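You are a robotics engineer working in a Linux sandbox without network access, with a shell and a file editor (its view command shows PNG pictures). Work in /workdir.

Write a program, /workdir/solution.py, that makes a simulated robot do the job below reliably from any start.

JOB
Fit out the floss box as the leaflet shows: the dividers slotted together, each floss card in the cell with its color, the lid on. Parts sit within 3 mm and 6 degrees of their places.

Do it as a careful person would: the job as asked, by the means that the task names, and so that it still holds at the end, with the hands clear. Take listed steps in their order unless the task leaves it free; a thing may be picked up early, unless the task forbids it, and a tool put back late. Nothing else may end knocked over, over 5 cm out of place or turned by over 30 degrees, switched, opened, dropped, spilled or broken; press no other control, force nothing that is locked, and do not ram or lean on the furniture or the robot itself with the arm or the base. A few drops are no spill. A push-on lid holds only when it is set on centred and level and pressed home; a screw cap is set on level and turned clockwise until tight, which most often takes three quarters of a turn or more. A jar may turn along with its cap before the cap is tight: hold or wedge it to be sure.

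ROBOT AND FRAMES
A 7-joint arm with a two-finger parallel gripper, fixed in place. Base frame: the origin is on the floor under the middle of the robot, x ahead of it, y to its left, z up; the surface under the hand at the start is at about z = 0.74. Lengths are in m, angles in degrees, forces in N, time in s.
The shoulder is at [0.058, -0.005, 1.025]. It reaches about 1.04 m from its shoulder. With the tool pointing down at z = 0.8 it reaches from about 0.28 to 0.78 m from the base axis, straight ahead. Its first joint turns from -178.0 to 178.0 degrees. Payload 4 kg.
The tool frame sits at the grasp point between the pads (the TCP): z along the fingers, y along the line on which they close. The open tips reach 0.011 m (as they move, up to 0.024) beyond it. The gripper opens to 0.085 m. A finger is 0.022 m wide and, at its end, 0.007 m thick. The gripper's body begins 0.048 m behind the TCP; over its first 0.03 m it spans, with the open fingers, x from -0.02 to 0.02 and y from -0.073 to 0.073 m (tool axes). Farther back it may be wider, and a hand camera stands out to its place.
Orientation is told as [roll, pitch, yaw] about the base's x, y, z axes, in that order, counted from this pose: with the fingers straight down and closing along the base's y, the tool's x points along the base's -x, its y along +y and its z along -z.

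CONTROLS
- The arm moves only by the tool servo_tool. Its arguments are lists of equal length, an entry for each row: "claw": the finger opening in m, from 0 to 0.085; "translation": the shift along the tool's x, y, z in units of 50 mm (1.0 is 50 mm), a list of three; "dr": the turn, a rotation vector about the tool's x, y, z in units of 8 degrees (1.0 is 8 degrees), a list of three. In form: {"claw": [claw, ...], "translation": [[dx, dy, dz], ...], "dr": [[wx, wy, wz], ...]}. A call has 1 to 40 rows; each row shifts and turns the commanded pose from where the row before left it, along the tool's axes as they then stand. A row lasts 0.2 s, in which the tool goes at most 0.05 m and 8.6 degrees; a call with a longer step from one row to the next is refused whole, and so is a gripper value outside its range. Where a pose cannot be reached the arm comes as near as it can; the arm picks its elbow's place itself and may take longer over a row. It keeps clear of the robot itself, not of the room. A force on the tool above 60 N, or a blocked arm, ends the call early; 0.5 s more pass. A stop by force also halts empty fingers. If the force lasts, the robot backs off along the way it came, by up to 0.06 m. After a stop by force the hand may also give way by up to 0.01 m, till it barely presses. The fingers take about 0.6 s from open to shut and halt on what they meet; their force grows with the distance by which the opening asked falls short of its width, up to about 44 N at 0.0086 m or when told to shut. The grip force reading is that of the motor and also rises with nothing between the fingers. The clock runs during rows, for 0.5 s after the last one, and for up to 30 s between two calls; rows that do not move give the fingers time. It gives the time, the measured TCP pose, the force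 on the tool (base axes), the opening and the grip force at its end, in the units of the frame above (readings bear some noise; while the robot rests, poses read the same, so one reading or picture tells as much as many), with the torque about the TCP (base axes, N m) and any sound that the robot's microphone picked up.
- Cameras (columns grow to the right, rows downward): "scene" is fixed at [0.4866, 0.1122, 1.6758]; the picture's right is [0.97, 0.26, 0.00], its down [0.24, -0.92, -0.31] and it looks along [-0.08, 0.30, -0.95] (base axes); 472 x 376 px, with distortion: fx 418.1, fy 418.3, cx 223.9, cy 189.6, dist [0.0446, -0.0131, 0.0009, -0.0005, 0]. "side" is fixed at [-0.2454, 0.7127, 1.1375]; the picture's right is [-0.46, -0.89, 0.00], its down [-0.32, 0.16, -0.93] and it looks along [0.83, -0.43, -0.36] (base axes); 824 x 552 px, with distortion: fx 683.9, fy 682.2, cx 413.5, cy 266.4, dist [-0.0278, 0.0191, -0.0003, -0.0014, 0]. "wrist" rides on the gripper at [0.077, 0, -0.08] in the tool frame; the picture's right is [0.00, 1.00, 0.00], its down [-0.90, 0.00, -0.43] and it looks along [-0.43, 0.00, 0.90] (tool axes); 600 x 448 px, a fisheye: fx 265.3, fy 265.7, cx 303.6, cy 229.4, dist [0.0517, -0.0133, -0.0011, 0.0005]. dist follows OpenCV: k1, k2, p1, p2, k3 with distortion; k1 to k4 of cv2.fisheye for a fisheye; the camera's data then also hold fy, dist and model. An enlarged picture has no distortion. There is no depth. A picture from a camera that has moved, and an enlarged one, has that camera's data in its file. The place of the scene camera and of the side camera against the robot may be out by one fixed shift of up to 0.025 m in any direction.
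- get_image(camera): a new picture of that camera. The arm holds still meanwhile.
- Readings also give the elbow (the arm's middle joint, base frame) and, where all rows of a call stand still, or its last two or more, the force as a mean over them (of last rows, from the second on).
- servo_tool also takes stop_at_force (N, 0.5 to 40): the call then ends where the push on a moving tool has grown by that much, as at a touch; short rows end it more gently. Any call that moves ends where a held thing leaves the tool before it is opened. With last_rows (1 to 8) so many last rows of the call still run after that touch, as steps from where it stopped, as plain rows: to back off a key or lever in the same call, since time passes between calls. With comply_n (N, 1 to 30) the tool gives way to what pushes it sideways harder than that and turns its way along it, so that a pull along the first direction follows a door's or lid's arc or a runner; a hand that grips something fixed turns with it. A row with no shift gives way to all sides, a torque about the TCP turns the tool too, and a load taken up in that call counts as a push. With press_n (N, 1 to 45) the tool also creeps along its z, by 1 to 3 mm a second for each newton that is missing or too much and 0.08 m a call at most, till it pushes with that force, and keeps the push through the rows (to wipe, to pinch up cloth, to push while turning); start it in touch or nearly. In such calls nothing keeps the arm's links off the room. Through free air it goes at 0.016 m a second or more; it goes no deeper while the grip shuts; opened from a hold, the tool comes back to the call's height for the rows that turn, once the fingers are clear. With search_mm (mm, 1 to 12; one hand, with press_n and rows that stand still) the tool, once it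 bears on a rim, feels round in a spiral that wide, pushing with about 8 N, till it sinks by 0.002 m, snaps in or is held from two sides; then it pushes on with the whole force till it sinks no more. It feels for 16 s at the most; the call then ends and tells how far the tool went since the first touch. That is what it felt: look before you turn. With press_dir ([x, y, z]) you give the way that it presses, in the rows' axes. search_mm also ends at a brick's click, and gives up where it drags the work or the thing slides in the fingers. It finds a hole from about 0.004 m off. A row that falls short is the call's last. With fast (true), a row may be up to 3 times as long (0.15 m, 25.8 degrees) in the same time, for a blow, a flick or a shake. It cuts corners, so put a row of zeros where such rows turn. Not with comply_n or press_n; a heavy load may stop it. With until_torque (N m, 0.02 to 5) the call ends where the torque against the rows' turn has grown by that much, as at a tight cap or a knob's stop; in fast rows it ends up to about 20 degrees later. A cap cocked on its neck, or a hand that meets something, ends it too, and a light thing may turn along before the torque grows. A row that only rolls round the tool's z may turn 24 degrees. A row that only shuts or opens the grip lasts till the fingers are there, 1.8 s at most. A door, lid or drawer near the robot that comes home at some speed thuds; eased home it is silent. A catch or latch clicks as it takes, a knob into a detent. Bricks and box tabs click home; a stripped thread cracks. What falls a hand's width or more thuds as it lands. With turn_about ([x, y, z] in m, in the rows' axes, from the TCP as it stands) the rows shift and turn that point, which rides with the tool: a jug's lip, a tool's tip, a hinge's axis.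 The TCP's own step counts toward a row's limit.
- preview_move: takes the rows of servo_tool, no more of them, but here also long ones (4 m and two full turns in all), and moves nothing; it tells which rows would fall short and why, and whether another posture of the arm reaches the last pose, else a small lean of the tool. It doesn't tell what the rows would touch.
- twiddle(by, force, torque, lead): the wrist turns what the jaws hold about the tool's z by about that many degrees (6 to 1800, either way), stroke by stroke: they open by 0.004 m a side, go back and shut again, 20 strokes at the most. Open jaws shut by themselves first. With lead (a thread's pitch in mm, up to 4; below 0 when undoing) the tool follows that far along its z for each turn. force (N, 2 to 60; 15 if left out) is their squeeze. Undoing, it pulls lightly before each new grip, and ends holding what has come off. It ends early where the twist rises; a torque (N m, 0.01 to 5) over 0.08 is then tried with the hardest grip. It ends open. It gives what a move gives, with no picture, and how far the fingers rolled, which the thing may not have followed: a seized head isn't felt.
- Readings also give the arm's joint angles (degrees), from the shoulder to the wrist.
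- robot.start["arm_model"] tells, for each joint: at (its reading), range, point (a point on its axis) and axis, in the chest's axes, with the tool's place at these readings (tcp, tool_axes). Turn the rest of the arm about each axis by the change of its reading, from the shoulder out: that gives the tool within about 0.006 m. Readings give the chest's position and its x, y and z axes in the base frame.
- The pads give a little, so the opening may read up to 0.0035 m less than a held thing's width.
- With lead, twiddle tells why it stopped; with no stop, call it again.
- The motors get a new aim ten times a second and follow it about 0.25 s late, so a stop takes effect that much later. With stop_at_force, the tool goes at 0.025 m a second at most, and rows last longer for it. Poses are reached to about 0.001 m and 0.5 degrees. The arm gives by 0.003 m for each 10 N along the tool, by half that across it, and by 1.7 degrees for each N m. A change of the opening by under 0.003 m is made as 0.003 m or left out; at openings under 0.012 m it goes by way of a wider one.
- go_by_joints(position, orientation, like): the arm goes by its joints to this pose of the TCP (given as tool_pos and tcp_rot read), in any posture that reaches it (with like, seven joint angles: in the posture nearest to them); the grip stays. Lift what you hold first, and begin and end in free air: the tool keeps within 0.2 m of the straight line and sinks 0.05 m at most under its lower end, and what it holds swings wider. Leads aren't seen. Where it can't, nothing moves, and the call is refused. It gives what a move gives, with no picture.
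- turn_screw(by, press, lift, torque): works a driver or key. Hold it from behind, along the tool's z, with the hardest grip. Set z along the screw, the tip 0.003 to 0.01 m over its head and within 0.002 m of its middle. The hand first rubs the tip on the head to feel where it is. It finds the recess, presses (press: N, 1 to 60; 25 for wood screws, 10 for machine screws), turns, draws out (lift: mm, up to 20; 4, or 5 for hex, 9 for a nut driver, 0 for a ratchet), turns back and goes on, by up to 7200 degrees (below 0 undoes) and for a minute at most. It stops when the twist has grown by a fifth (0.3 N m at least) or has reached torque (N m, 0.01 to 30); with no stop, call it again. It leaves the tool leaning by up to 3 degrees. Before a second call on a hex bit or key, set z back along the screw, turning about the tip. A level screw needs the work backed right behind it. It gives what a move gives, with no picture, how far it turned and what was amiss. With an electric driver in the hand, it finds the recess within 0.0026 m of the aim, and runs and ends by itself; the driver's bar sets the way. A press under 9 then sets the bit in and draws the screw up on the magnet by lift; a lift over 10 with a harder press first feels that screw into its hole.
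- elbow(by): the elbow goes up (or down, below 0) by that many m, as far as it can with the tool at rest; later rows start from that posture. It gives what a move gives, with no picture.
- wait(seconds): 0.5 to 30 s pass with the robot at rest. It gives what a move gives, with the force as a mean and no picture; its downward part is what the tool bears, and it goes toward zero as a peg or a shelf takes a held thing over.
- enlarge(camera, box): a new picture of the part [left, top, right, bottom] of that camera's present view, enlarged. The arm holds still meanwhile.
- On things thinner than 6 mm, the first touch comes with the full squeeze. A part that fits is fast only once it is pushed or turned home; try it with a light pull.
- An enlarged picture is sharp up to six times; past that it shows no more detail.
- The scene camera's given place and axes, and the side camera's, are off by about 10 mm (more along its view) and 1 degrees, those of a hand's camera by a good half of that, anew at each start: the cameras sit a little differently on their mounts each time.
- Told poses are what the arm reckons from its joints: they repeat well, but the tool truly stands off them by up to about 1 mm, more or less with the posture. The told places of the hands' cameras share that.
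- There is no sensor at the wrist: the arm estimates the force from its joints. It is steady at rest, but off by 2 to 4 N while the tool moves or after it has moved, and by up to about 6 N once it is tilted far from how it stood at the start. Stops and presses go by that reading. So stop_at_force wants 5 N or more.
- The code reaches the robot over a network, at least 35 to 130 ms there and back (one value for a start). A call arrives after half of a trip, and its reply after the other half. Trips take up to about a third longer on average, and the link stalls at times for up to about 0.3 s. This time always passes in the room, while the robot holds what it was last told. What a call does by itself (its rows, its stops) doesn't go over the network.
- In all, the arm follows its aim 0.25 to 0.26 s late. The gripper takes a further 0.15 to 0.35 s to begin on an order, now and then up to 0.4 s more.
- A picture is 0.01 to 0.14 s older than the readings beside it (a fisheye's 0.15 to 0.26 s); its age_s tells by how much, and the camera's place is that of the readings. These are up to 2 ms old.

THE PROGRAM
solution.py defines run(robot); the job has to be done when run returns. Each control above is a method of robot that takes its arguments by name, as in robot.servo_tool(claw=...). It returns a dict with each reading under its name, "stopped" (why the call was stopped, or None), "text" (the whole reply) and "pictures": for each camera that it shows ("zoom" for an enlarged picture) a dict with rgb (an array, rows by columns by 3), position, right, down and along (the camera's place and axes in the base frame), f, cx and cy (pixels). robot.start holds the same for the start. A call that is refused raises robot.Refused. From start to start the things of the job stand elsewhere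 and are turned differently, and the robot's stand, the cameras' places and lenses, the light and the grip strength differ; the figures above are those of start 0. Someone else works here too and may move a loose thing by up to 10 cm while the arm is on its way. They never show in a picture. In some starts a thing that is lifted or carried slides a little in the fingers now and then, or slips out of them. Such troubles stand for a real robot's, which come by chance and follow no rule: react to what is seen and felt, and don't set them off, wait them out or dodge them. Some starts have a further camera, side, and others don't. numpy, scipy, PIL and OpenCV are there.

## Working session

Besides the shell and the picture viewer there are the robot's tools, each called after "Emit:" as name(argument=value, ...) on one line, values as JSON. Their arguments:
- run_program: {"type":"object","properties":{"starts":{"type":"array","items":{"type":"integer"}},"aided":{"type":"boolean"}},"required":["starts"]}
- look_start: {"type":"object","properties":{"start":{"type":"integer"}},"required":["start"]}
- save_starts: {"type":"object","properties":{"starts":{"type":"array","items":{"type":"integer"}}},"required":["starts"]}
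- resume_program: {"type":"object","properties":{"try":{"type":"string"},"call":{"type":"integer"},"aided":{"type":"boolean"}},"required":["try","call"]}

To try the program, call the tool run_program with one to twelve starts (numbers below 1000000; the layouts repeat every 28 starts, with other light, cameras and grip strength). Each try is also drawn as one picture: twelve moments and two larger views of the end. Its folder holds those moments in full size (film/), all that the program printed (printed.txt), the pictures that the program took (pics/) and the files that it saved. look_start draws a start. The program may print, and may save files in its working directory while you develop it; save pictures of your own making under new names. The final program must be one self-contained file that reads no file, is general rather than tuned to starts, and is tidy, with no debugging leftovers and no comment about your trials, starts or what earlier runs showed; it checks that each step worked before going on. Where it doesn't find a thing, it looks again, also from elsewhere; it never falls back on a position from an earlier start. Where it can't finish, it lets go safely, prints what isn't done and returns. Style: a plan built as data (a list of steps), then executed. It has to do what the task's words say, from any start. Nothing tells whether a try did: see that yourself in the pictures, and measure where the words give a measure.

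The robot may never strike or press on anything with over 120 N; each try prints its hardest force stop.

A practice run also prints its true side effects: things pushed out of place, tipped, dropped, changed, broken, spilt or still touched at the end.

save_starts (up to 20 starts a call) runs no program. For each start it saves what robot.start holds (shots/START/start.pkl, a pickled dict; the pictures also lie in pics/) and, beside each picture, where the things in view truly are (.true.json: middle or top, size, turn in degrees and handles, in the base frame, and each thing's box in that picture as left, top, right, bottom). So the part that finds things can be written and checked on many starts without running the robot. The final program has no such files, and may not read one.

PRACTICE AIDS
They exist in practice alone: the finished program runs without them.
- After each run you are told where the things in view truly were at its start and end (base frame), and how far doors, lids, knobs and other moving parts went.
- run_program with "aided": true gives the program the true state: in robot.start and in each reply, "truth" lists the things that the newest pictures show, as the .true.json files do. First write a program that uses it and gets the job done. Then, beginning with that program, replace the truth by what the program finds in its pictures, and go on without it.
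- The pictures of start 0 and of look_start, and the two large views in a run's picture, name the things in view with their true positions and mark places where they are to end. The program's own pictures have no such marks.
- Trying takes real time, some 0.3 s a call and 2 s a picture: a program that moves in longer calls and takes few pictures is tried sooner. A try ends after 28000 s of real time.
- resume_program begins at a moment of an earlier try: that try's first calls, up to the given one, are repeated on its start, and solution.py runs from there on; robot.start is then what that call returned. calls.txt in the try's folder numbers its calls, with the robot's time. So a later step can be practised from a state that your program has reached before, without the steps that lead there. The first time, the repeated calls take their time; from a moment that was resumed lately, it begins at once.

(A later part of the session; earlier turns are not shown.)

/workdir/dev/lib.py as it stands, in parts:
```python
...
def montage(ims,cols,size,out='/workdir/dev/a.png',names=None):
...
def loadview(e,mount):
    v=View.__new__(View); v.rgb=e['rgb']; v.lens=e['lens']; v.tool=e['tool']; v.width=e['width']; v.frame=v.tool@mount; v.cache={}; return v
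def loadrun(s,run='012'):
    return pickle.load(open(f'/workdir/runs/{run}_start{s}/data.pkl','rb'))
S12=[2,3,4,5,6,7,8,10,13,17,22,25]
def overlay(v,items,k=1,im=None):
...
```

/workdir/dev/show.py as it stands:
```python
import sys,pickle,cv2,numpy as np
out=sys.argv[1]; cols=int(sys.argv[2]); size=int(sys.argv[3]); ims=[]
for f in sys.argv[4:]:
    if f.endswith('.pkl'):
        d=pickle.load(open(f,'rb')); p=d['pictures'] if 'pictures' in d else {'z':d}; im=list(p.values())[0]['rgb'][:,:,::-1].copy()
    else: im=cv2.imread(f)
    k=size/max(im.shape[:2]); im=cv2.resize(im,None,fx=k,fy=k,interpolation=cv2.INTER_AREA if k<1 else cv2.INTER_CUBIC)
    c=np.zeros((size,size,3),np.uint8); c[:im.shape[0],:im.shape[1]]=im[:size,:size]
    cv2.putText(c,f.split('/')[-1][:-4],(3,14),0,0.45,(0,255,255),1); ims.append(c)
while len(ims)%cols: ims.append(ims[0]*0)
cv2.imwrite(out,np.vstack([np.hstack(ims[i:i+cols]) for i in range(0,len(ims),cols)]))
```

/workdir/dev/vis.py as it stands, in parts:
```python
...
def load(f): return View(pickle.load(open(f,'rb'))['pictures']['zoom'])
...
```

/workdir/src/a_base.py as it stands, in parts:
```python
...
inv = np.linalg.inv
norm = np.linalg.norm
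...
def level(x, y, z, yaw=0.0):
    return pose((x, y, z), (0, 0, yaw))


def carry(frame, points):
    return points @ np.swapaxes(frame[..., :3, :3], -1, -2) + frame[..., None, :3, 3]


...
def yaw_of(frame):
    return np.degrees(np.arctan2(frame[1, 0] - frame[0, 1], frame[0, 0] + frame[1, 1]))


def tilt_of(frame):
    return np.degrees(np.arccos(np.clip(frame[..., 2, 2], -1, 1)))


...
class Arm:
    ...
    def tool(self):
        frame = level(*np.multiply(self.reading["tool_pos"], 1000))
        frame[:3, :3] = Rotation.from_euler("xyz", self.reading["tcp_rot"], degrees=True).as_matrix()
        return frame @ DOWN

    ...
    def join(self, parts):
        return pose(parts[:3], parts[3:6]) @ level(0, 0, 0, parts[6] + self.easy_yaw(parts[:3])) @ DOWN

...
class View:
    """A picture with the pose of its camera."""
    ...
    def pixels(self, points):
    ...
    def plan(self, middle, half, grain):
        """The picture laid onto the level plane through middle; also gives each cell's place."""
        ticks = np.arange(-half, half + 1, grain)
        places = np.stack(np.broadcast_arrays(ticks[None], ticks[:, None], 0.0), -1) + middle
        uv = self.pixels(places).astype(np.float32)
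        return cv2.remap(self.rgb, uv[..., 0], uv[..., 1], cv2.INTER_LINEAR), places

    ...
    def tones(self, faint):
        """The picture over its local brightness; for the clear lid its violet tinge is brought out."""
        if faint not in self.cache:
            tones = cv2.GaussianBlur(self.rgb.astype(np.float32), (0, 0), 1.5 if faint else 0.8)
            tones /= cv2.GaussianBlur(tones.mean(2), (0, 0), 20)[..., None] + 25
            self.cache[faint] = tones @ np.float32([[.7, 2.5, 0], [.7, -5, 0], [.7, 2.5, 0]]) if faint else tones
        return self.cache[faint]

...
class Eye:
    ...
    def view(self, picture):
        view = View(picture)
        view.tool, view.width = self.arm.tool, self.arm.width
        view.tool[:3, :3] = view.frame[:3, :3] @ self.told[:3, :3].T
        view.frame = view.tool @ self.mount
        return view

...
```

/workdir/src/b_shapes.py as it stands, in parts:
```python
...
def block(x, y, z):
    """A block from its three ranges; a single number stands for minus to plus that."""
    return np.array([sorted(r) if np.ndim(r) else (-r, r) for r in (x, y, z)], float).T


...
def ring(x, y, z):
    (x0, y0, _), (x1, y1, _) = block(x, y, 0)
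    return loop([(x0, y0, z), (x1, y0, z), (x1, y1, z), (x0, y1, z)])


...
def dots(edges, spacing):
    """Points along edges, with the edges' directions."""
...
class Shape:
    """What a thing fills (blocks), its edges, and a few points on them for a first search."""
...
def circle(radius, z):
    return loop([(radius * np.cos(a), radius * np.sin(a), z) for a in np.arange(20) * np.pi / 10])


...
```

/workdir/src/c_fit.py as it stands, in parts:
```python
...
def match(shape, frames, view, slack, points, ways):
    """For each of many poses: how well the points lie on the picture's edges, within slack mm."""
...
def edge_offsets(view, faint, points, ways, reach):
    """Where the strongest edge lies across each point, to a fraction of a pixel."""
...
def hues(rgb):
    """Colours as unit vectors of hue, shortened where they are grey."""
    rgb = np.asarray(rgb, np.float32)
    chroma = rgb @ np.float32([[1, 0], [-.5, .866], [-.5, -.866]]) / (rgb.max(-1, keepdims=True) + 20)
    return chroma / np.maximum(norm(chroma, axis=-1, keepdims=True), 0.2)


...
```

View /workdir/dev/a.png

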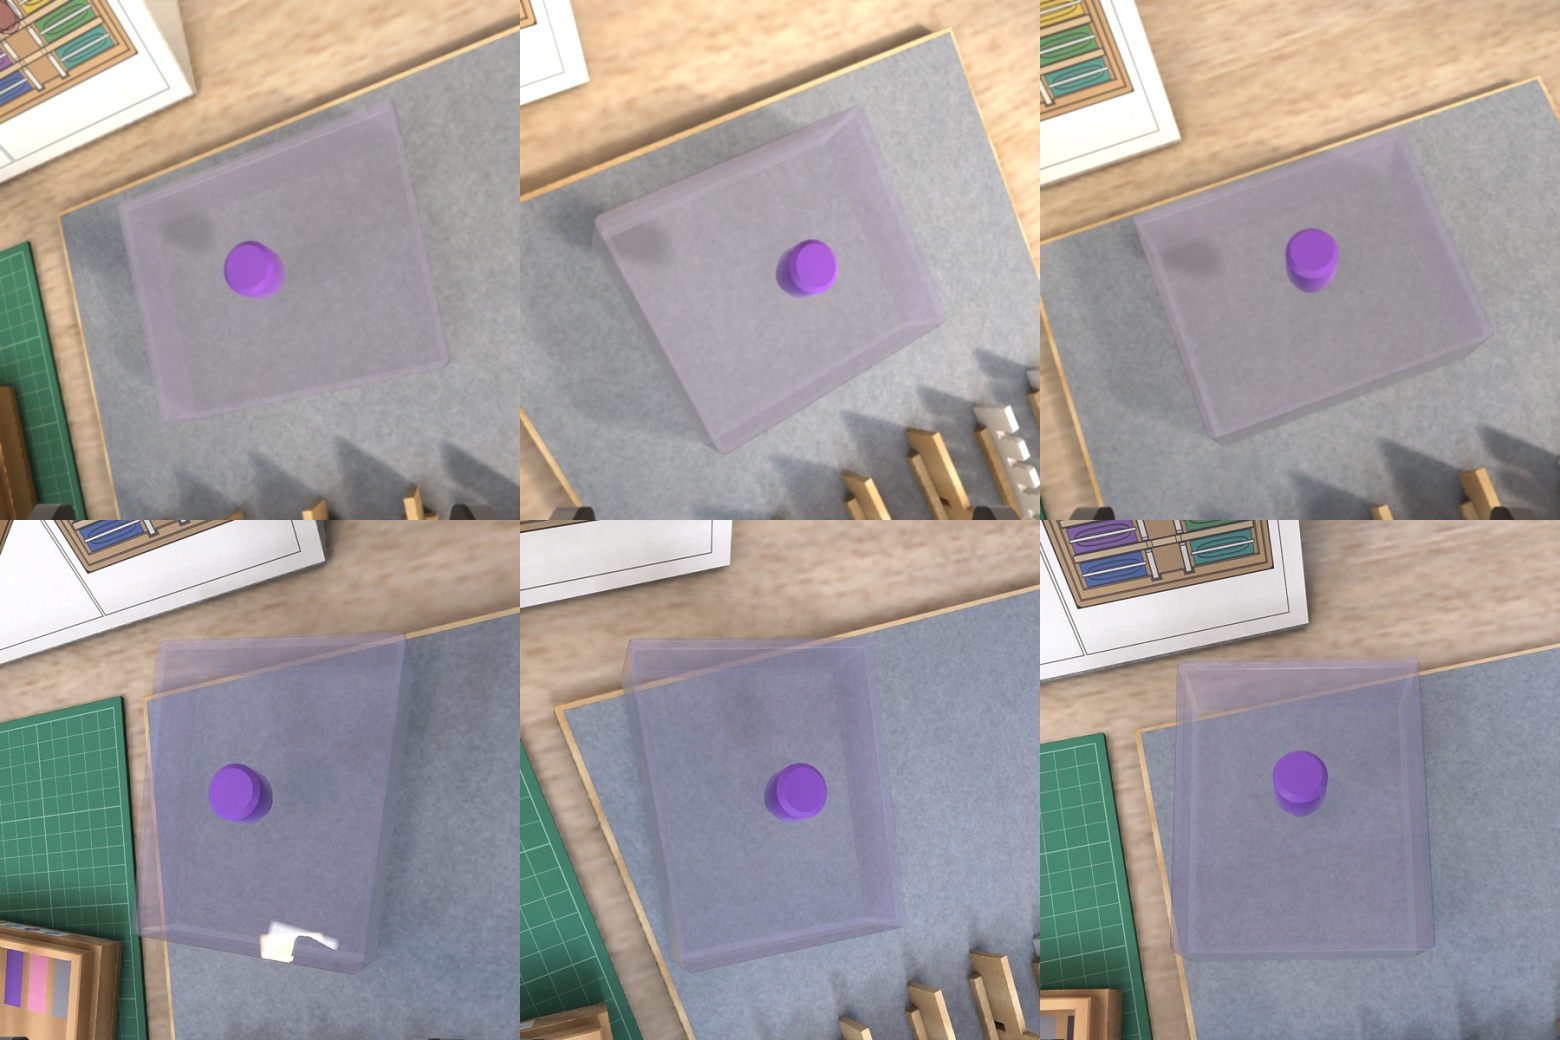

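```bash
cd /workdir && cat > dev/t8.py <<'EOF'
exec(open('/workdir/dev/lib.py').read())
cal=pickle.load(open('dev/cal.pkl','rb'))
ims=[]
def knob_sil(v):
    h=cv2.cvtColor(cv2.GaussianBlur(v.rgb,(0,0),0.8),cv2.COLOR_RGB2HSV); m=((h[...,0]>125)&(h[...,0]<152)&(h[...,1]>100)).astype(np.uint8)
    n,lab,st,ce=cv2.connectedComponentsWithStats(m); k=1+st[1:,4].argmax()
    c=cv2.findContours((lab==k).astype(np.uint8),cv2.RETR_EXTERNAL,cv2.CHAIN_APPROX_NONE)[0][0][:,0]
    return c.astype(float)
A=np.arange(24)*np.pi/12; D=np.c_[np.cos(A),np.sin(A)]
for s in S12:
    if s==3: continue
    d=loadrun(s); M,Bx=cal[s]; z=Bx[2,3]+1.6
    V=[loadview(d['l'+k],M) for k in '012']; S=[(knob_sil(v)@D.T).max(0)+.3 for v in V]
    a=np.arange(60)*np.pi/30
    def res(x):
        P=np.vstack([np.c_[x[0]+r*np.cos(a),x[1]+r*np.sin(a),0*a+z+zz] for r,zz in((x[2],x[3]),(x[2],x[4]-1),(x[2]-1,x[4]))])
        return np.concatenate([(v.pixels(P)@D.T).max(0)-sv for v,sv in zip(V,S)])
    r=least_squares(res,[*d['L'][:2],9,31,50],loss='soft_l1'); x=r.x
    # yaw search
    best=[]
    for H in (31,34,37,40):
        sh=Shape([block(1,1,(0,1))],ring(49.6,60.6,H)+ring(50,61,0),spacing=2,faint=True)
        F=np.array([level(x[0],x[1],z,y) for y in np.arange(0,180,1.)]); sc=sum(match(sh,F,v,1.5,sh.points,sh.ways) for v in V)
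        best.append((sc.max()/len(sh.points)/3,H,sc.argmax()))
    print(s,x,np.std(r.fun).round(2),[(round(float(b[0]),2),b[1],int(b[2])) for b in best])
EOF
python dev/t8.py
```

```text
2 [749.82 301.35   9.41  41.31  53.43] 1.09 [(0.45, 31, 45), (0.46, 34, 44), (0.42, 37, 45), (0.4, 40, 45)]
4 [670.36 384.24   9.52  40.99  54.42] 1.34 [(0.49, 31, 124), (0.51, 34, 124), (0.47, 37, 124), (0.42, 40, 124)]
5 [806.68 199.22   9.49  39.62  53.65] 1.45 [(0.46, 31, 139), (0.46, 34, 139), (0.42, 37, 139), (0.39, 40, 139)]
6 [754.67 308.41   9.65  39.6   53.23] 1.0 [(0.46, 31, 107), (0.46, 34, 106), (0.4, 37, 107), (0.37, 40, 108)]
7 [705.7  250.45   9.48  38.97  52.87] 0.97 [(0.55, 31, 46), (0.55, 34, 46), (0.49, 37, 46), (0.45, 40, 46)]
8 [677.29 361.93   9.16  41.42  53.86] 1.7 [(0.51, 31, 145), (0.5, 34, 145), (0.45, 37, 146), (0.42, 40, 146)]
10 [708.17 210.93   9.52  40.64  53.39] 1.15 [(0.49, 31, 23), (0.49, 34, 23), (0.43, 37, 23), (0.39, 40, 25)]
13 [760.81 322.12   9.47  41.17  53.27] 1.07 [(0.55, 31, 133), (0.54, 34, 133), (0.48, 37, 132), (0.46, 40, 132)]
17 [711.99 275.04   9.47  40.    53.85] 1.08 [(0.51, 31, 171), (0.51, 34, 171), (0.46, 37, 171), (0.43, 40, 171)]
22 [700.28 358.04   9.44  41.63  52.28] 1.22 [(0.54, 31, 25), (0.53, 34, 25), (0.46, 37, 25), (0.42, 40, 28)]
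25 [667.82 405.4    9.44  41.91  53.67] 1.19 [(0.49, 31, 129), (0.51, 34, 129), (0.44, 37, 129), (0.39, 40, 128)]
```

```bash
cd /workdir && cat >> dev/t8.py <<'EOF'
    if s in (7,13):
        sh=Shape([block(1,1,(0,1))],ring(50,61,33)+ring(50,61,0)+circle(8.4,53.5),spacing=3,faint=True)
        T=level(x[0],x[1],z,best[1][2])
        for v in V:
            t=v.tones(True); im=np.clip(128+np.dstack([ (t[...,1]-np.median(t[...,1]))*500]*3),0,255).astype(np.uint8)
            im=np.clip((v.rgb.astype(float)-np.median(v.rgb.reshape(-1,3),0))*3+128,0,255).astype(np.uint8)
            ims.append(overlay(v,[(sh,T,(255,0,0))],im=im))
montage(ims,3,600)
EOF
python dev/t8.py >/dev/null
```

```text
(no output)
```

View /workdir/dev/a.png

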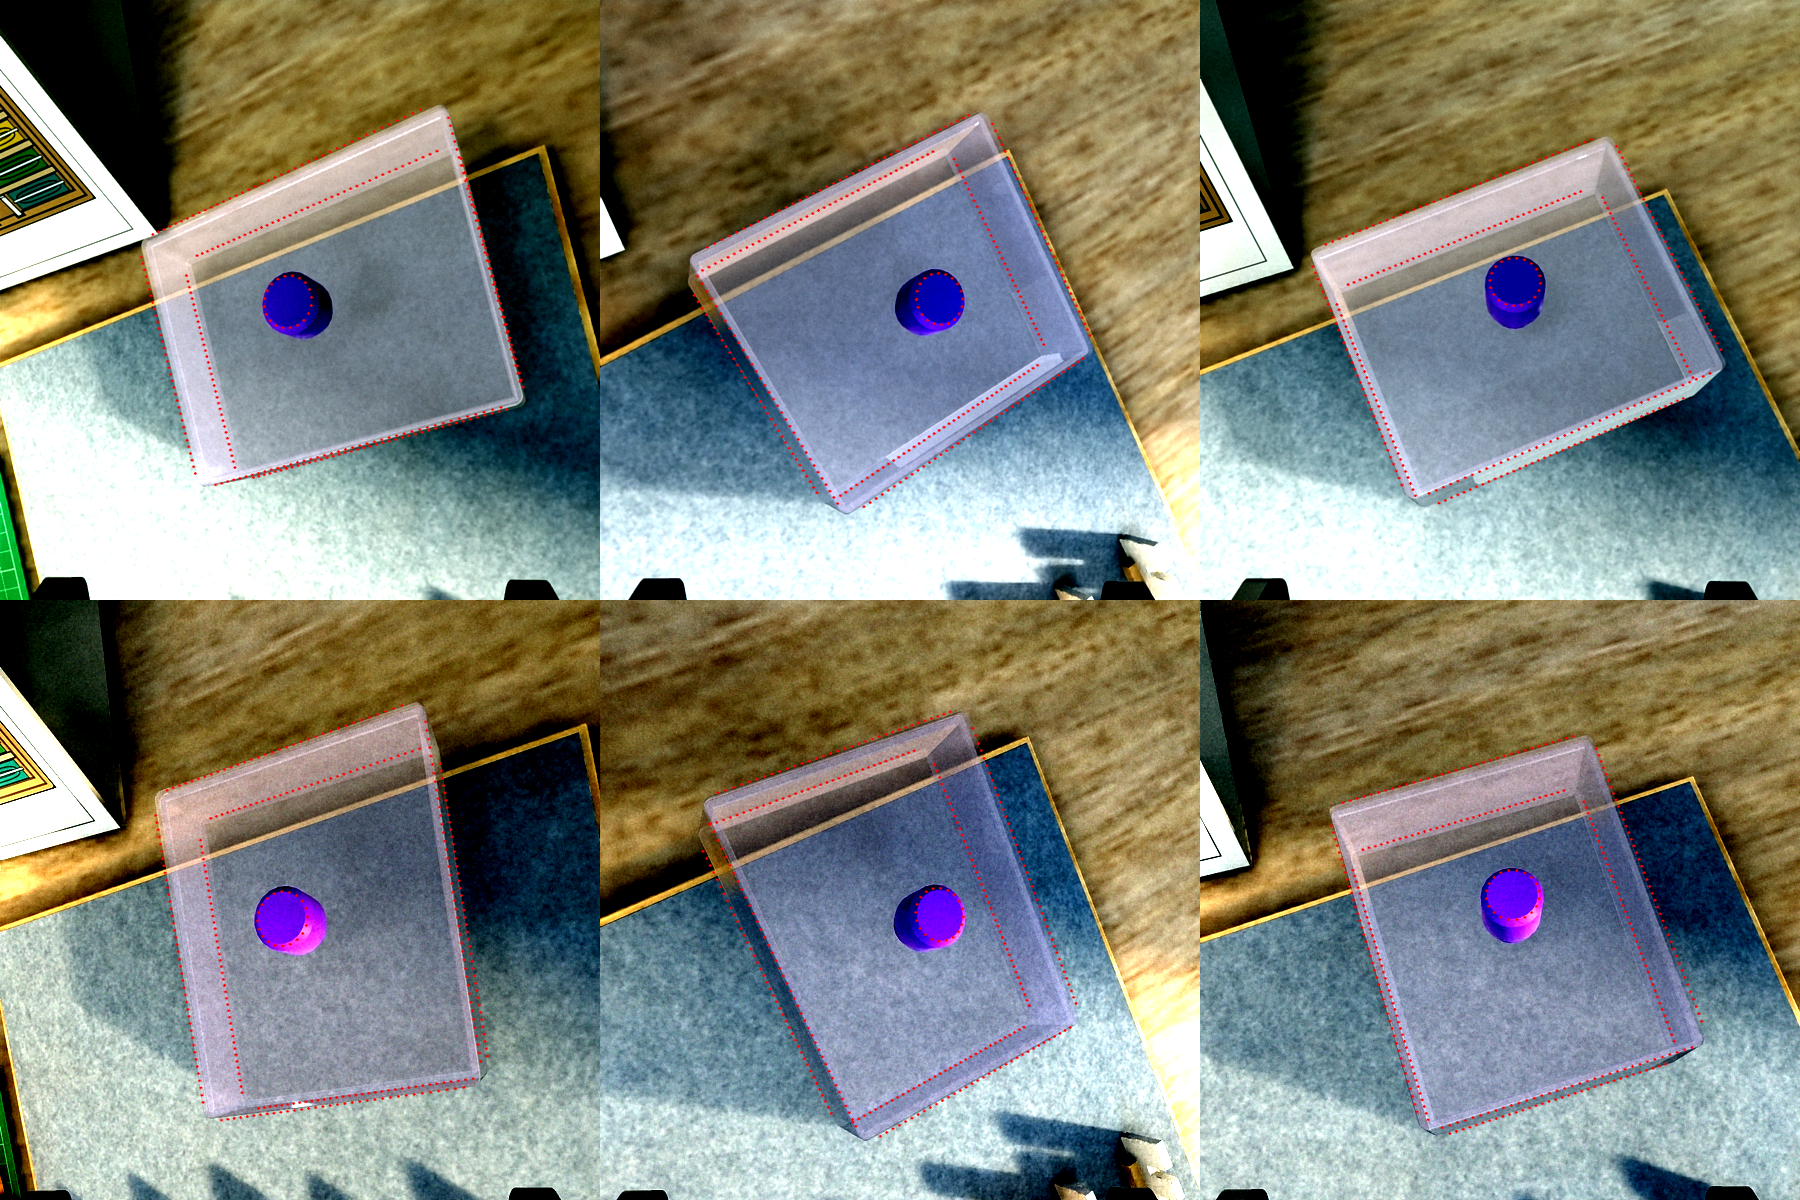

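```bash
cd /workdir && cat > dev/t9.py <<'EOF'
s_=open('/workdir/dev/t8.py').read(); exec(s_[:s_.index('for s in S12')])
def P(x): 
    return dots(ring(x[0],x[1],x[2]),2), dots(ring(x[3],x[4],0),2)
ims=[]
for s in S12:
    if s==3: continue
    d=loadrun(s); M,Bx=cal[s]; z=Bx[2,3]+1.6
    V=[loadview(d['l'+k],M) for k in '012']; S=[(knob_sil(v)@D.T).max(0)+.3 for v in V]
    a=np.arange(60)*np.pi/30
    def res(x):
        P=np.vstack([np.c_[x[0]+r*np.cos(a),x[1]+r*np.sin(a),0*a+z+zz] for r,zz in((x[2],x[3]),(x[2],x[4]-1),(x[2]-1,x[4]))])
        return np.concatenate([(v.pixels(P)@D.T).max(0)-sv for v,sv in zip(V,S)])
    r=least_squares(res,[*d['L'][:2],9,31,50],loss='soft_l1'); k=r.x
    sh=Shape([block(1,1,(0,1))],ring(49,61,33)+ring(49,61,0),spacing=2,faint=True)
    F=np.array([level(k[0],k[1],z,y) for y in np.arange(0,180,1.)]); sc=sum(match(sh,F,v,1.5,sh.points,sh.ways) for v in V)
    # silhouette: outermost of the two rings
    base=[dots(ring(49,61,33),2),dots(ring(49,61,0),2)]
    def pts(x):
        return np.vstack([base[0][0]*[x[3]/49,x[4]/61,x[5]/33],base[1][0]*[x[6]/49,x[7]/61,0]])
    W=np.vstack([base[0][1],base[1][1]])
    x=np.array([k[0],k[1],sc.argmax(),49,61,33,49,61.])
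    n=len(base[0][0]); N=np.cross(W,(0,0,1)); N*=np.sign((N*pts(x)).sum(1))[:,None]
    for reach in (8,5,3,3):
        T=level(x[0],x[1],z,x[2]); obs=[]
        for v in V:
            e=(inv(T)@v.frame)[:3,3]; facing=((e-pts(x))*N).sum(1); keep=np.where(np.arange(2*n)<n,facing<-5,facing>10)
            uv,ac,w=edge_offsets(v,True,carry(T,pts(x)[keep]),W[keep]@T[:3,:3].T,reach); obs.append((v,keep,uv,ac,w))
        f=lambda x:np.concatenate([((v.pixels(carry(level(x[0],x[1],z,x[2]),pts(x)[keep]))-uv)*ac).sum(1)*w for v,keep,uv,ac,w in obs]+[0.3*(x[6:8]-x[3:5])])
        r=least_squares(f,x,loss='cauchy',f_scale=.5); x=r.x
    print(s,x[:2]-k[:2],x[2:],np.median(abs(r.fun)).round(2))
EOF
python dev/t9.py
```

```text
2 [-0.15  0.27] [44.36 49.56 60.3  33.86 50.01 60.47] 0.23
4 [0.11 0.14] [123.88  49.33  60.39  34.12  49.66  61.12] 0.33
5 [0.22 0.13] [139.08  49.57  60.55  33.24  49.85  60.55] 0.2
6 [ 0.05 -0.18] [106.24  49.69  60.78  32.78  50.    58.53] 0.21
7 [-0.13  0.45] [45.49 49.35 60.07 32.73 50.26 60.82] 0.16
8 [-0.43  0.68] [145.39  49.2   60.7   32.59  47.3   59.61] 0.2
10 [-0.2   0.16] [23.12 49.54 60.32 33.2  45.77 57.96] 0.2
13 [-0.79  0.39] [132.42  48.82  60.13  33.87  48.17  57.75] 0.25
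17 [ 0.28 -0.14] [170.92  49.6   60.79  33.05  47.81  58.2 ] 0.23
22 [0.05 0.27] [25.49 49.53 60.31 32.57 46.12 58.26] 0.14
25 [0.01 0.25] [129.2   49.95  60.8   32.76  49.77  60.8 ] 0.24
```

```bash
cd /workdir && ls runs && for d in runs/009* runs/010* runs/011*; do echo "== $d"; awk '/=====/{k=$2" "$3} /EVENT/{print k, substr($0,1,150)}' $d/log.txt 2>/dev/null; done | sed 's/array//g; s/np.float64//g' | cut -c1-150
```

```text
002_start1
004_start0
005_start0
006_start0
007_start0
008_start0
009_start0
009_start1
009_start5
009_start7
010_start0
010_start1
010_start10
010_start15
010_start18
010_start9
011_start2
011_start3
012_start10
012_start13
012_start17
012_start2
012_start22
012_start25
012_start3
012_start4
012_start5
012_start6
012_start7
012_start8
== runs/009_start0
0 comb EVENT lost comb (([ 0.1, 10.7, 78. ]), 45.0, 117) {'name': 'comb strip', 'centre': [0.627, 0.138, 0.757], 'size': [0.085, 0.004, 0.024], 'yaw':
12 card EVENT lost card (([ 0.7,  0.1, 82.8]), -45.0, 2) {'name': 'floss card', 'centre': [0.37, 0.571, 0.771], 'size': [0.008, 0.038, 0.041], 'yaw': 
== runs/009_start1
2 div EVENT slid div (([ 0.8, -0.2, 36.6]), -46.0, 2) (([ 0.8,  0.7, 36.8]), 45.0, 2)
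3 div EVENT slid div (([-0.8, -0.6, 36.2]), -46.0, 0) (([-0.2,  0.5, 39.6]), 45.0, 0)
3 div EVENT blocked div 16.5
6 card EVENT slid card (([-0.5, -0.6, 37.7]), -45.0, 1) (([ 0.7,  0.5, 37.8]), 45.0, 0)
7 card EVENT slid card (([ 0.4, -0.8, 37.2]), -45.0, 0) (([ 0.8,  1. , 37.4]), 45.0, 0)
8 card EVENT slid card (([-0.9, -0.6, 37.3]), -45.0, 1) (([ 0.1,  1. , 37.8]), 45.0, 0)
11 card EVENT slid card (([-0.4, -0.3, 36. ]), -45.0, 1) (([ 1. ,  0.7, 36.1]), 45.0, 0)
13 card EVENT slid card (([-0.8, -0.5, 37. ]), -45.0, 1) (([ 0.5,  0.7, 37.5]), 45.0, 0)
== runs/009_start5
1 comb EVENT slid comb (([ 0.1,  0.2, 27.8]), 44.0, 3) (([-0.6, -0.5, 27.3]), 135.0, 2)
11 card EVENT slid card (([-0.4, -0.1, 37.2]), -45.0, 1) (([-0.5,  1. , 38.3]), -45.0, 1)
== runs/009_start7
== runs/010_start0
5 comb EVENT lost 0 5 comb leg 0 1.3 94.9 (([-0.9,  0.1, 20.8]), 1) (([ 0.5, -9.5, 70.4]), 114)
0 div EVENT lost 1 0 div leg 2 5.0 108.0 (([-0.5, -0.2, 15.1]), 0) (([-1.3, 43.2, 61. ]), 0)
1 div EVENT slid 1 1 div leg 3 6.5 121.8 (([-1.8,  0.3, 15.2]), 0) (([-1.4,  0.1, 17.2]), 1)
3 div EVENT slid 2 3 div leg 2 6.4 174.5 (([ 0.1,  0.5, 15.5]), 0) (([-0.4,  0.2, 17.9]), 0)
== runs/010_start1
3 div EVENT lost 0 3 div leg 2 5.8 67.3 (([ 0.4, -0.2, 14.9]), 0) (([-50.7,  16.9,  59.8]), 0)
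4 comb EVENT slid 1 4 comb leg 1 4.4 174.2 (([-0.2, -0.3, 20.2]), 1) (([-0.8, -0.4, 21.7]), 1)
4 comb EVENT lost 2 4 comb leg 0 1.3 265.4 (([ 0.5, -0.3, 19.8]), 1) (([ 0.3, -1.3, 66. ]), 0)
== runs/010_start10
1 div EVENT slid 0 1 div leg 1 3.5 27.8 (([-0.1,  0.7, 15.2]), 0) (([-0.1,  0.7, 19.4]), 1)
5 comb EVENT slid 0 5 comb leg 1 4.3 96.7 (([ 0.8,  0.2, 18.8]), 0) (([ 0.5,  0.7, 20.9]), 0)
0 div EVENT lost 2 0 div leg 0 1.2 166.1 (([-0.6, -0.2, 15.3]), 0) (([ 0.1,  0. , 60.4]), 0)
== runs/010_start15
== runs/010_start18
== runs/010_start9
5 comb EVENT slid 0 5 comb leg 1 4.5 101.2 (([ 0.6,  0.1, 19.8]), 0) (([ 0.3, -0.2, 25.6]), 2)
2 div EVENT slid 1 2 div leg 0 1.6 135.7 (([-1. , -0.5, 15. ]), 0) (([-1. , -0.4, 34.9]), 1)
2 div EVENT lost 1 2 div leg 1 3.5 137.6 (([-1. , -0.4, 34.9]), 1) (([-48.7,  77.6,  59.8]), 9)
3 div EVENT slid 1 3 div leg 0 1.4 147.2 (([  1.7, -21.5,  14.9]), 9) (([  1.7, -21.4,  60.2]), 9)
3 div EVENT slid 1 3 div leg 1 4.0 149.8 (([  1.7, -21.4,  60.2]), 9) (([-62.2, 126.6,  59.5]), 9)
3 div EVENT slid 1 3 div leg 2 6.5 152.3 (([-62.2, 126.6,  59.5]), 9) (([  2.1, -21.9,  59.7]), 9)
3 div EVENT slid 1 3 div leg 3 7.7 153.5 (([  2.1, -21.9,  59.7]), 9) (([  2.4, -21.5,  30.1]), 9)
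5 comb EVENT slid 1 5 comb leg 0 1.4 164.9 (([ -0.6, -18.7,  17.1]), 0) (([ -0.8, -16.9,  58.6]), 0)
5 comb EVENT slid 1 5 comb leg 1 4.5 168.0 (([ -0.8, -16.9,  58.6]), 0) (([-69.1, 300.9,  60.1]), 0)
5 comb EVENT slid 1 5 comb leg 2 7.5 171.0 (([-69.1, 300.9,  60.1]), 0) (([ -0.7, -18.2,  63.7]), 0)
5 comb EVENT slid 1 5 comb leg 3 8.7 172.2 (([ -0.7, -18.2,  63.7]), 0) (([ -1. , -18.5,  34.3]), 0)
1 div EVENT slid 2 1 div leg 0 1.4 183.7 (([  5.3, -21.3,  14.8]), 9) (([  5.2, -21.3,  60.1]), 9)
1 div EVENT slid 2 1 div leg 1 3.4 185.7 (([  5.2, -21.3,  60.1]), 9) (([-62.2, 126.6,  60.3]), 9)
1 div EVENT slid 2 1 div leg 2 5.4 187.7 (([-62.2, 126.6,  60.3]), 9) (([  6.3, -21.6,  59.6]), 9)
1 div EVENT slid 2 1 div leg 3 6.6 188.9 (([  6.3, -21.6,  59.6]), 9) (([  6.4, -21.5,  29.2]), 9)
3 div EVENT slid 2 3 div leg 0 1.6 200.5 (([  2.1, -21.5,  15.2]), 9) (([  2.3, -22.2,  59.8]), 9)
3 div EVENT slid 2 3 div leg 1 4.2 203.1 (([  2.3, -22.2,  59.8]), 9) (([-61.6, 126.3,  60.7]), 9)
3 div EVENT slid 2 3 div leg 2 6.7 205.6 (([-61.6, 126.3,  60.7]), 9) (([  2.8, -21.8,  59.6]), 9)
3 div EVENT slid 2 3 div leg 3 7.9 206.8 (([  2.8, -21.8,  59.6]), 9) (([  2.2, -21.8,  30.2]), 9)
5 comb EVENT slid 2 5 comb leg 0 1.4 218.2 (([ -0.4, -18.1,  17.2]), 0) (([ -0.7, -17.3,  58.4]), 0)
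5 comb EVENT slid 2 5 comb leg 1 4.3 221.1 (([ -0.7, -17.3,  58.4]), 0) (([-67.6, 300.1,  61.7]), 0)
5 comb EVENT slid 2 5 comb leg 2 7.5 224.3 (([-67.6, 300.1,  61.7]), 0) (([ -0.1, -18.5,  63.5]), 0)
5 comb EVENT slid 2 5 comb leg 3 8.6 225.4 (([ -0.1, -18.5,  63.5]), 0) (([ -0.5, -18.4,  33.9]), 0)
== runs/011_start2
== runs/011_start3
```

```bash
cd /workdir && python dev/show.py dev/a.png 3 560 runs/009_start5/{0_pre,0_hover,3_hover,9_pre,9_hover,13_after}.pkl
```

```text
(no output)
```

View /workdir/dev/a.png

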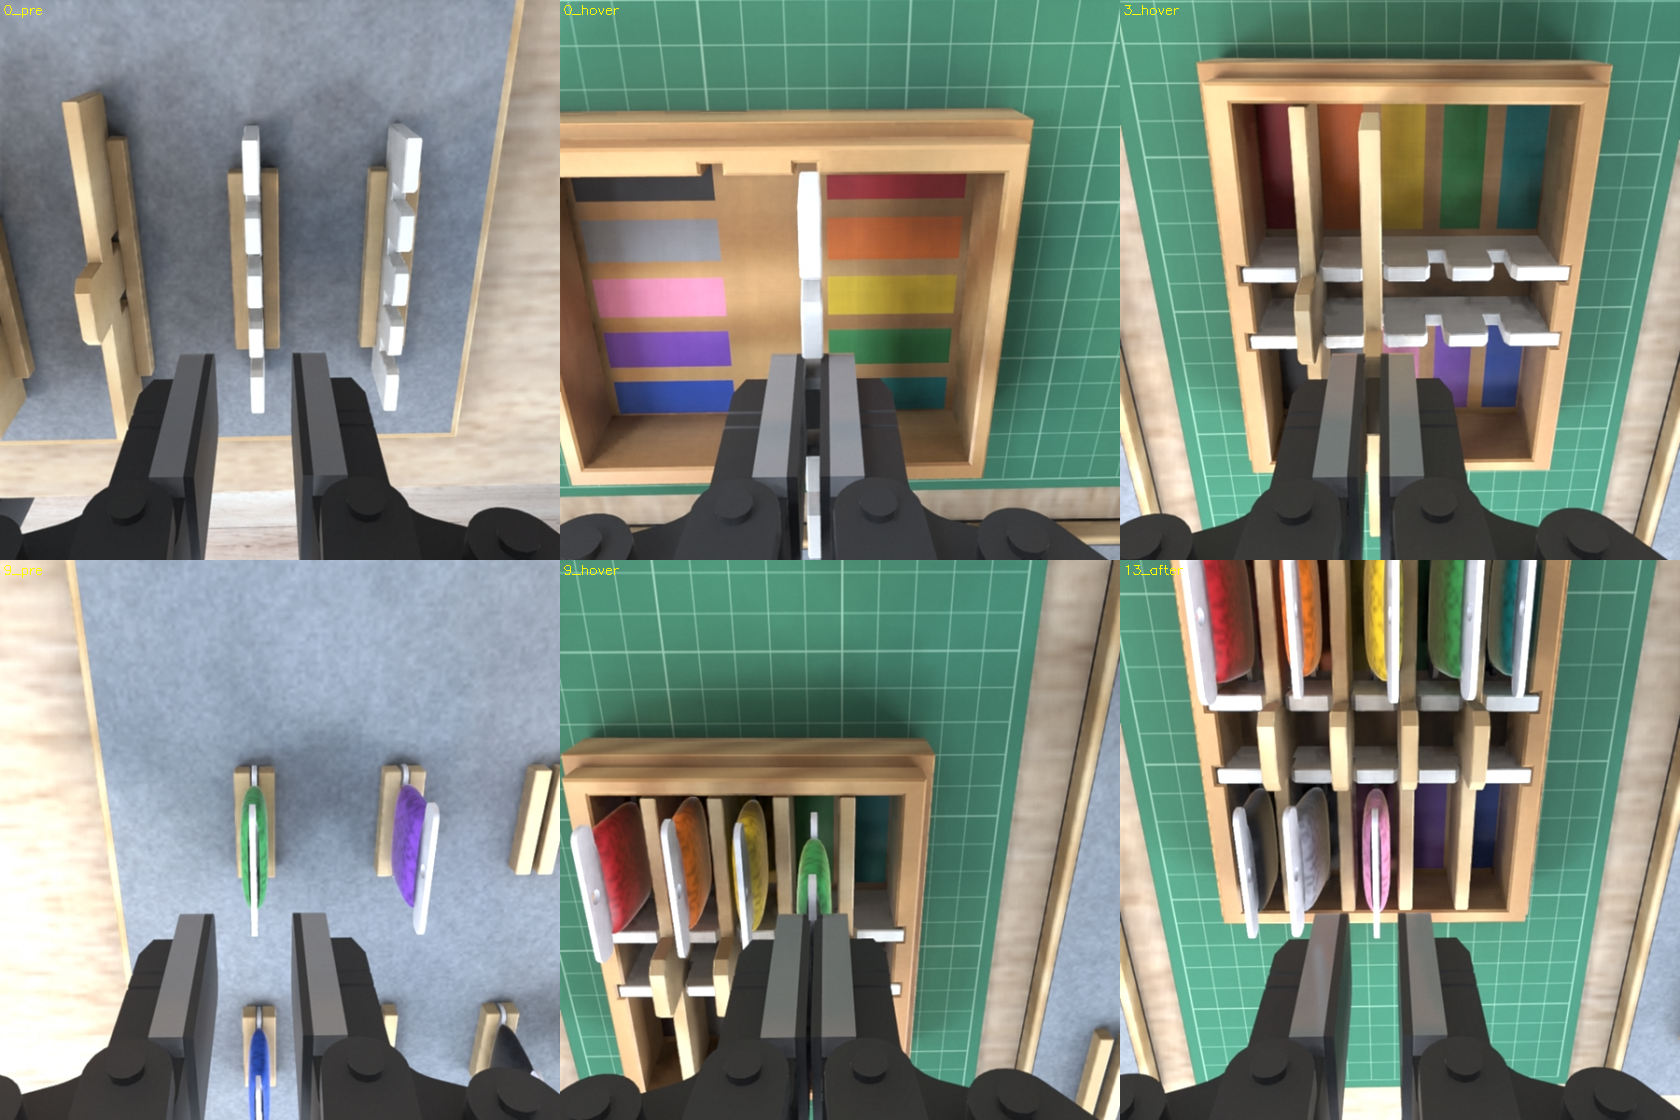

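```bash
cd /workdir && cat > dev/t10.py <<'EOF'
exec(open('/workdir/dev/lib.py').read())
cal=pickle.load(open('dev/cal.pkl','rb'))
def old(s,n,run='009'):
    r=pickle.load(open(f'runs/{run}_start{s}/{n}.pkl','rb')); v=View(r['pictures']['zoom']); p,R=r['pose']
    v.tool=np.eye(4); v.tool[:3,:3]=R; v.tool[:3,3]=p; v.width=r['width']*1000; v.frame=v.tool@cal[s][0]; v.truth=r['truth']; return v
if __name__=='__main__':
  ims=[]
  z=cal[5][1][2,3]+1.6
  for n,sh,name,rail in(('0_pre',COMB,'comb strip',(32,2.3,6.3,6)),('3_pre',DIVIDER,'tab divider',(40,2.3,6.3,6)),('9_pre',CARD,'floss card',(18,1.1,5.1,5))):
    v=old(5,n); it=[]
    for t in v.truth:
        if t['name']==name and norm(np.multiply(t['centre'][:2],1000)-v.tool[:2,3])<50:
            T,q=fit(sh,level(*np.multiply(t['centre'][:2],1000),z,45),[v],(3,3,.3,4,.1,3)); print(n,T[:3,3],q,tilt_of(T))
            R=Shape([block(1,1,1)],ring(rail[0],rail[1:3],rail[3])+ring(rail[0],(-rail[1],-rail[2]),rail[3]))
            it+=[(sh,T),(R,level(*T[:3,3],yaw_of(T)),(0,0,255))]
    ims.append(overlay(v,it))
  st=pickle.load(open('shots/0/start.pkl','rb')); ims.append(st['pictures']['side']['rgb'])
  montage(ims,2,700)
EOF
python dev/t10.py
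```

```text
0_pre [686.6   71.32 749.65] 0.9211474061012268 0.5797602507045521
0_pre [715.98  40.78 749.59] 0.8752517700195312 0.9905516508412319
3_pre [596.46 162.49 749.64] 0.9617867469787598 0.6804084006970202
3_pre [626.02 131.88 749.59] 0.8586389422416687 0.9853948335697956
9_pre [341.73 597.96 749.65] 0.9477170705795288 0.0552625425200858
9_pre [374.52 564.71 749.65] 0.761947512626648 1.071041166866589
```

View /workdir/dev/a.png

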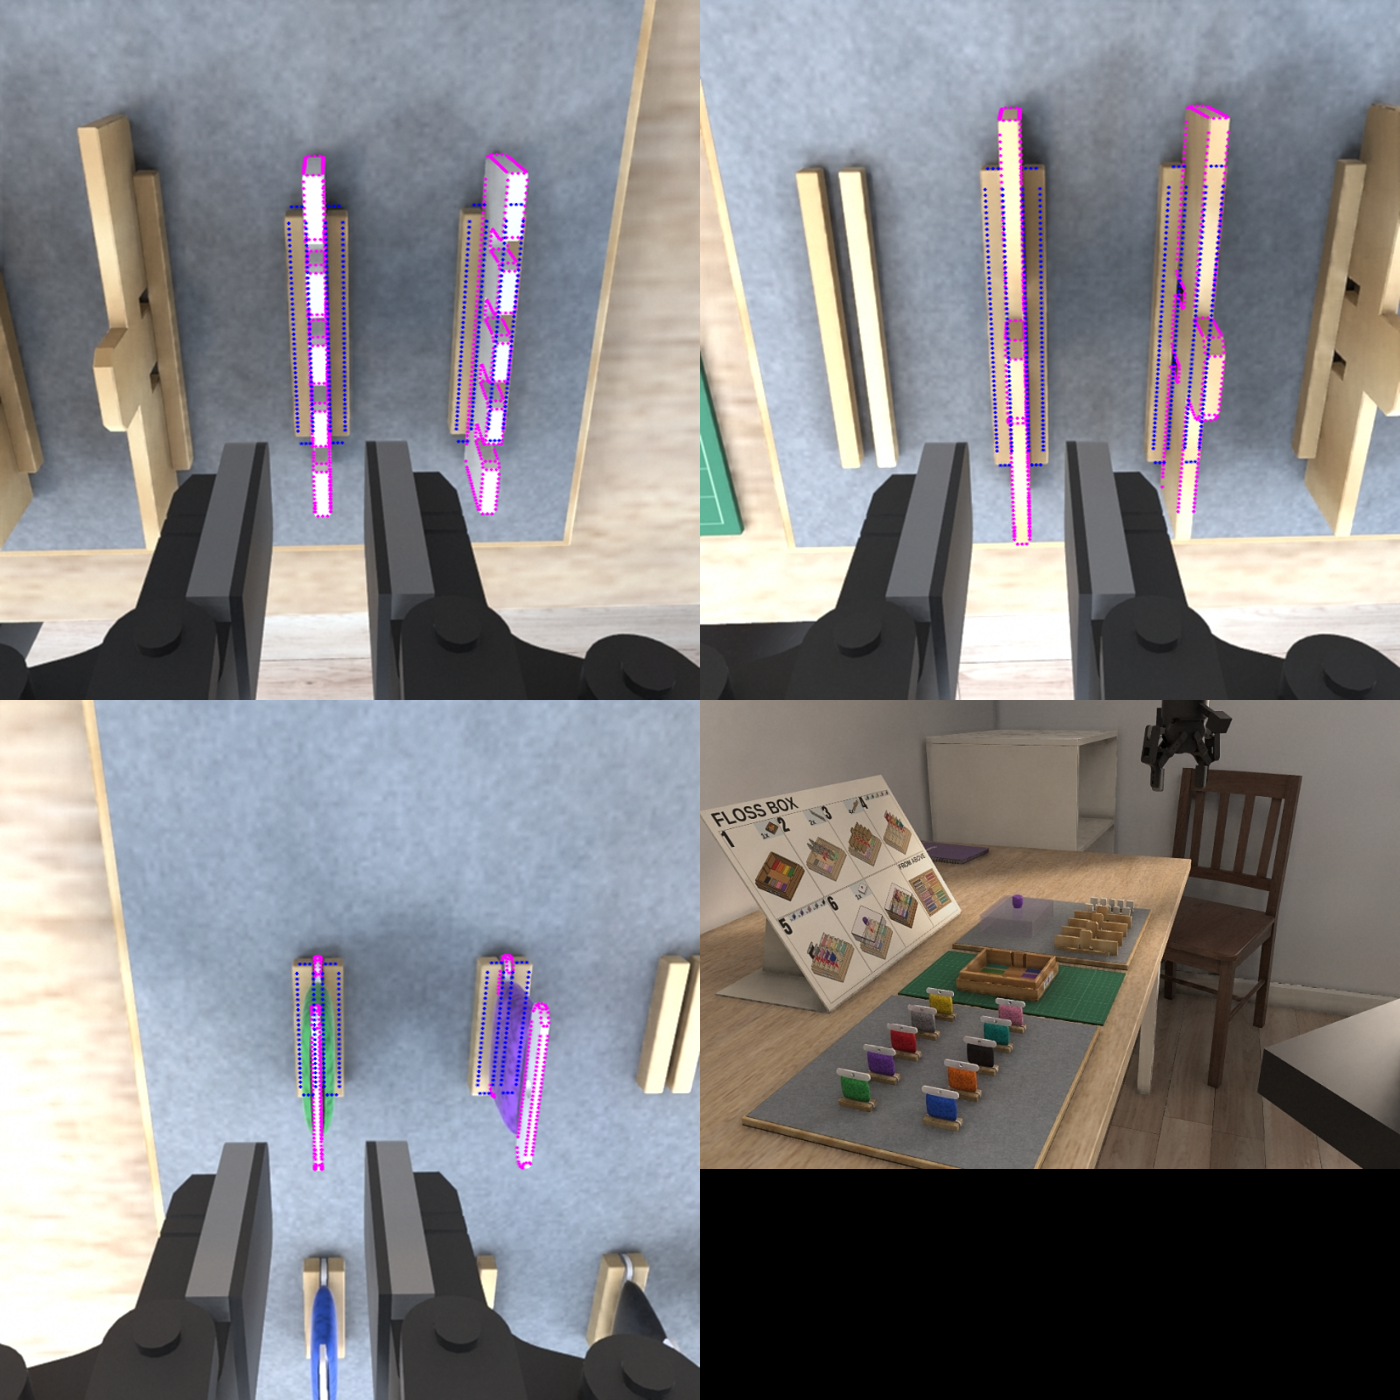

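```bash
cd /workdir && grep -h "^move" runs/009_start5/log.txt | sed -n 20,32p | cut -c1-170; cat > dev/t11.py <<'EOF'
exec(open('/workdir/dev/lib.py').read())
import json
def green_spots(view):
    image, places = view.plan(np.array([400,0,743.]), 800, 5.0)
    green = cv2.morphologyEx((hues(image) @ hues(MAT_COLOUR) > 0.85).astype(np.uint8), cv2.MORPH_OPEN, np.ones((3,3)))
    score = cv2.GaussianBlur(green.astype(np.float32),(0,0),16)
    k=np.unravel_index(score.argmax(),score.shape)
    return score[k],places[k]
for s in range(40):
    st=pickle.load(open(f'shots/{s}/start.pkl','rb'))
    B=None
    for f in glob.glob(f'shots/{s}/pics/*.true.json'):
        t=json.load(open(f)); t=t if isinstance(t,list) else list(t.values())[-1]
        for x in t:
            if x['name']=='floss box': B=np.array(x['centre'])*1000
    print(s,' '.join(f"{k[:2]} {a:.2f} {norm(p[:2]-B[:2]):.0f};" for k,pic in st['pictures'].items() for a,p in [green_spots(View(pic))]),end=' | ' if s%2==0 else '\n')
EOF
python dev/t11.py
```

```text
move [533.9 335.9 788.8] [  0.    0.  -44.9] err [-0.2 -0.  -0.1] [0.1 0.  0.1] [0.2, -0.7, 0.0] 0.0041 24.3 40.6  
move [533.8 335.9 788.8] [  0.1   0.  -44.8] err [-0.  -0.1  0.2] [0.  0.  0.1] [-0.1, -0.6, 0.0] 0.01 0.1 41.9  
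move [533.8 335.9 800.8] [  0.1   0.  -44.8] err [ 0.8 -0.4  0.5] [0.  0.  0.1] [-0.3, -0.4, 0.7] 0.01 0.1 43.1  
move [533.8 335.9 845. ] [  0.1   0.  -44.8] err [ 0.4 -0.1  0. ] [0.  0.  0.1] [-0.3, -0.4, 0.0] 0.01 0.0 44.7  
move [568. 191. 845.] [   0.    0. -136.] err [-0.6 -0.1  0.3] [ 0.1 -0.1 -0.1] [-1.3, -0.1, 0.4] 0.0159 0.1 48.2  
move [568.  191.  810.5] [   0.   -0. -136.] err [ 0.2  0.  -0.6] [ 0.1 -0.2  0.1] [-1.6, 0.9, -0.2] 0.0159 0.1 49.8  
move [568.  191.  805.5] [ 1.00e-01 -1.00e-01 -1.36e+02] err [-0.5  0.   0.4] [ 0.1 -0.1  0. ] [-0.3, 0.6, -0.1] 0.0159 0.0 50.8  
move [567.8 191.  805.7] [ 1.00e-01 -2.00e-01 -1.36e+02] err [-0.2 -0.1  0.3] [0.1 0.1 0. ] [-0.3, 0.6, 0.0] 0.0041 24.5 52.0  
move [568.  191.  850.5] [ 1.00e-01 -2.00e-01 -1.36e+02] err [-0.2 -0.2  0.2] [0.1 0.1 0. ] [-1.2, 1.5, -1.1] 0.0041 24.3 53.3  
move [522.  360.  850.5] [   0.    0. -135.] err [ 0.1 -0.   0.4] [-0.1 -0.1  0. ] [-1.1, -0.7, -1.3] 0.0041 24.5 55.5  
move [522. 360. 832.] [   0.    0. -135.] err [0.2 0.3 0.4] [-0.1 -0.1 -0.1] [-1.3, 0.4, -0.4] 0.0041 23.9 57.0  
move [522.  360.  804.3] [  -0.   -0. -135.] err [0.3 0.8 0.1] [-0.2 -0.1 -0. ] [-0.9, 1.5, -0.6] 0.0041 24.6 59.4  
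move [522.1 360.4 804.3] [-1.000e-01 -1.000e-01 -1.351e+02] err [ 0.3 -0.8  0.2] [-0.1 -0.  -0. ] [-0.2, 0.4, -1.7] 0.01 0.1 60.6  
0 sc 0.35 107; wr 0.36 106; si 0.34 96; | 1 sc 0.20 14; wr 0.45 121; si 0.44 135;
2 sc 0.37 86; wr 0.33 96; si 0.35 92; | 3 sc 0.42 133; wr 0.38 112; si 0.33 128;
4 sc 0.37 132; wr 0.30 85; si 0.27 125; | 5 sc 0.31 78; wr 0.36 105; si 0.36 98;
6 sc 0.39 108; wr 0.37 124; si 0.34 127; | 7 sc 0.34 91; wr 0.32 88; si 0.34 113;
8 sc 0.34 93; wr 0.36 92; si 0.32 107; | 9 sc 0.36 97; wr 0.31 97; si 0.35 80;
10 sc 0.30 51; wr 0.35 85; si 0.26 116; | 11 sc 0.46 103; wr 0.44 121; si 0.47 89;
12 sc 0.36 104; wr 0.32 65; si 0.30 76; | 13 sc 0.43 120; wr 0.42 117; si 0.45 117;
14 sc 0.36 70; wr 0.34 113; si 0.38 75; | 15 sc 0.37 85; wr 0.24 52; si 0.29 121;
16 sc 0.44 94; wr 0.43 123; si 0.46 116; | 17 sc 0.39 104; wr 0.30 102; si 0.29 114;
18 sc 0.37 89; wr 0.28 96; si 0.29 81; | 19 sc 0.40 115; wr 0.34 98; si 0.37 118;
20 sc 0.39 119; wr 0.40 115; si 0.33 125; | 21 sc 0.42 126; wr 0.28 82; si 0.41 116;
22 sc 0.32 116; wr 0.37 106; si 0.38 106; | 23 sc 0.47 113; wr 0.43 133; si 0.45 128;
24 sc 0.39 119; wr 0.35 102; si 0.39 92; | 25 sc 0.34 76; wr 0.32 89; si 0.31 88;
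26 sc 0.39 81; wr 0.32 119; si 0.34 129; | 27 sc 0.31 22; wr 0.34 102; si 0.36 98;
28 sc 0.33 86; wr 0.36 102; si 0.31 109; | 29 sc 0.45 99; wr 0.44 128; si 0.39 140;
30 sc 0.37 89; wr 0.34 95; si 0.33 107; | 31 sc 0.42 111; wr 0.36 116; si 0.36 126;
32 sc 0.39 114; wr 0.28 43; si 0.33 114; | 33 sc 0.36 74; wr 0.23 57; si 0.36 66;
34 sc 0.40 126; wr 0.30 93; si 0.35 121; | 35 sc 0.35 73; wr 0.34 98; si 0.35 109;
36 sc 0.36 78; wr 0.35 96; si 0.37 96; | 37 sc 0.36 57; wr 0.29 82; si 0.32 73;
38 sc 0.31 105; wr 0.18 94; si 0.29 114; | 39 sc 0.42 121; wr 0.45 118; si 0.44 123;
```

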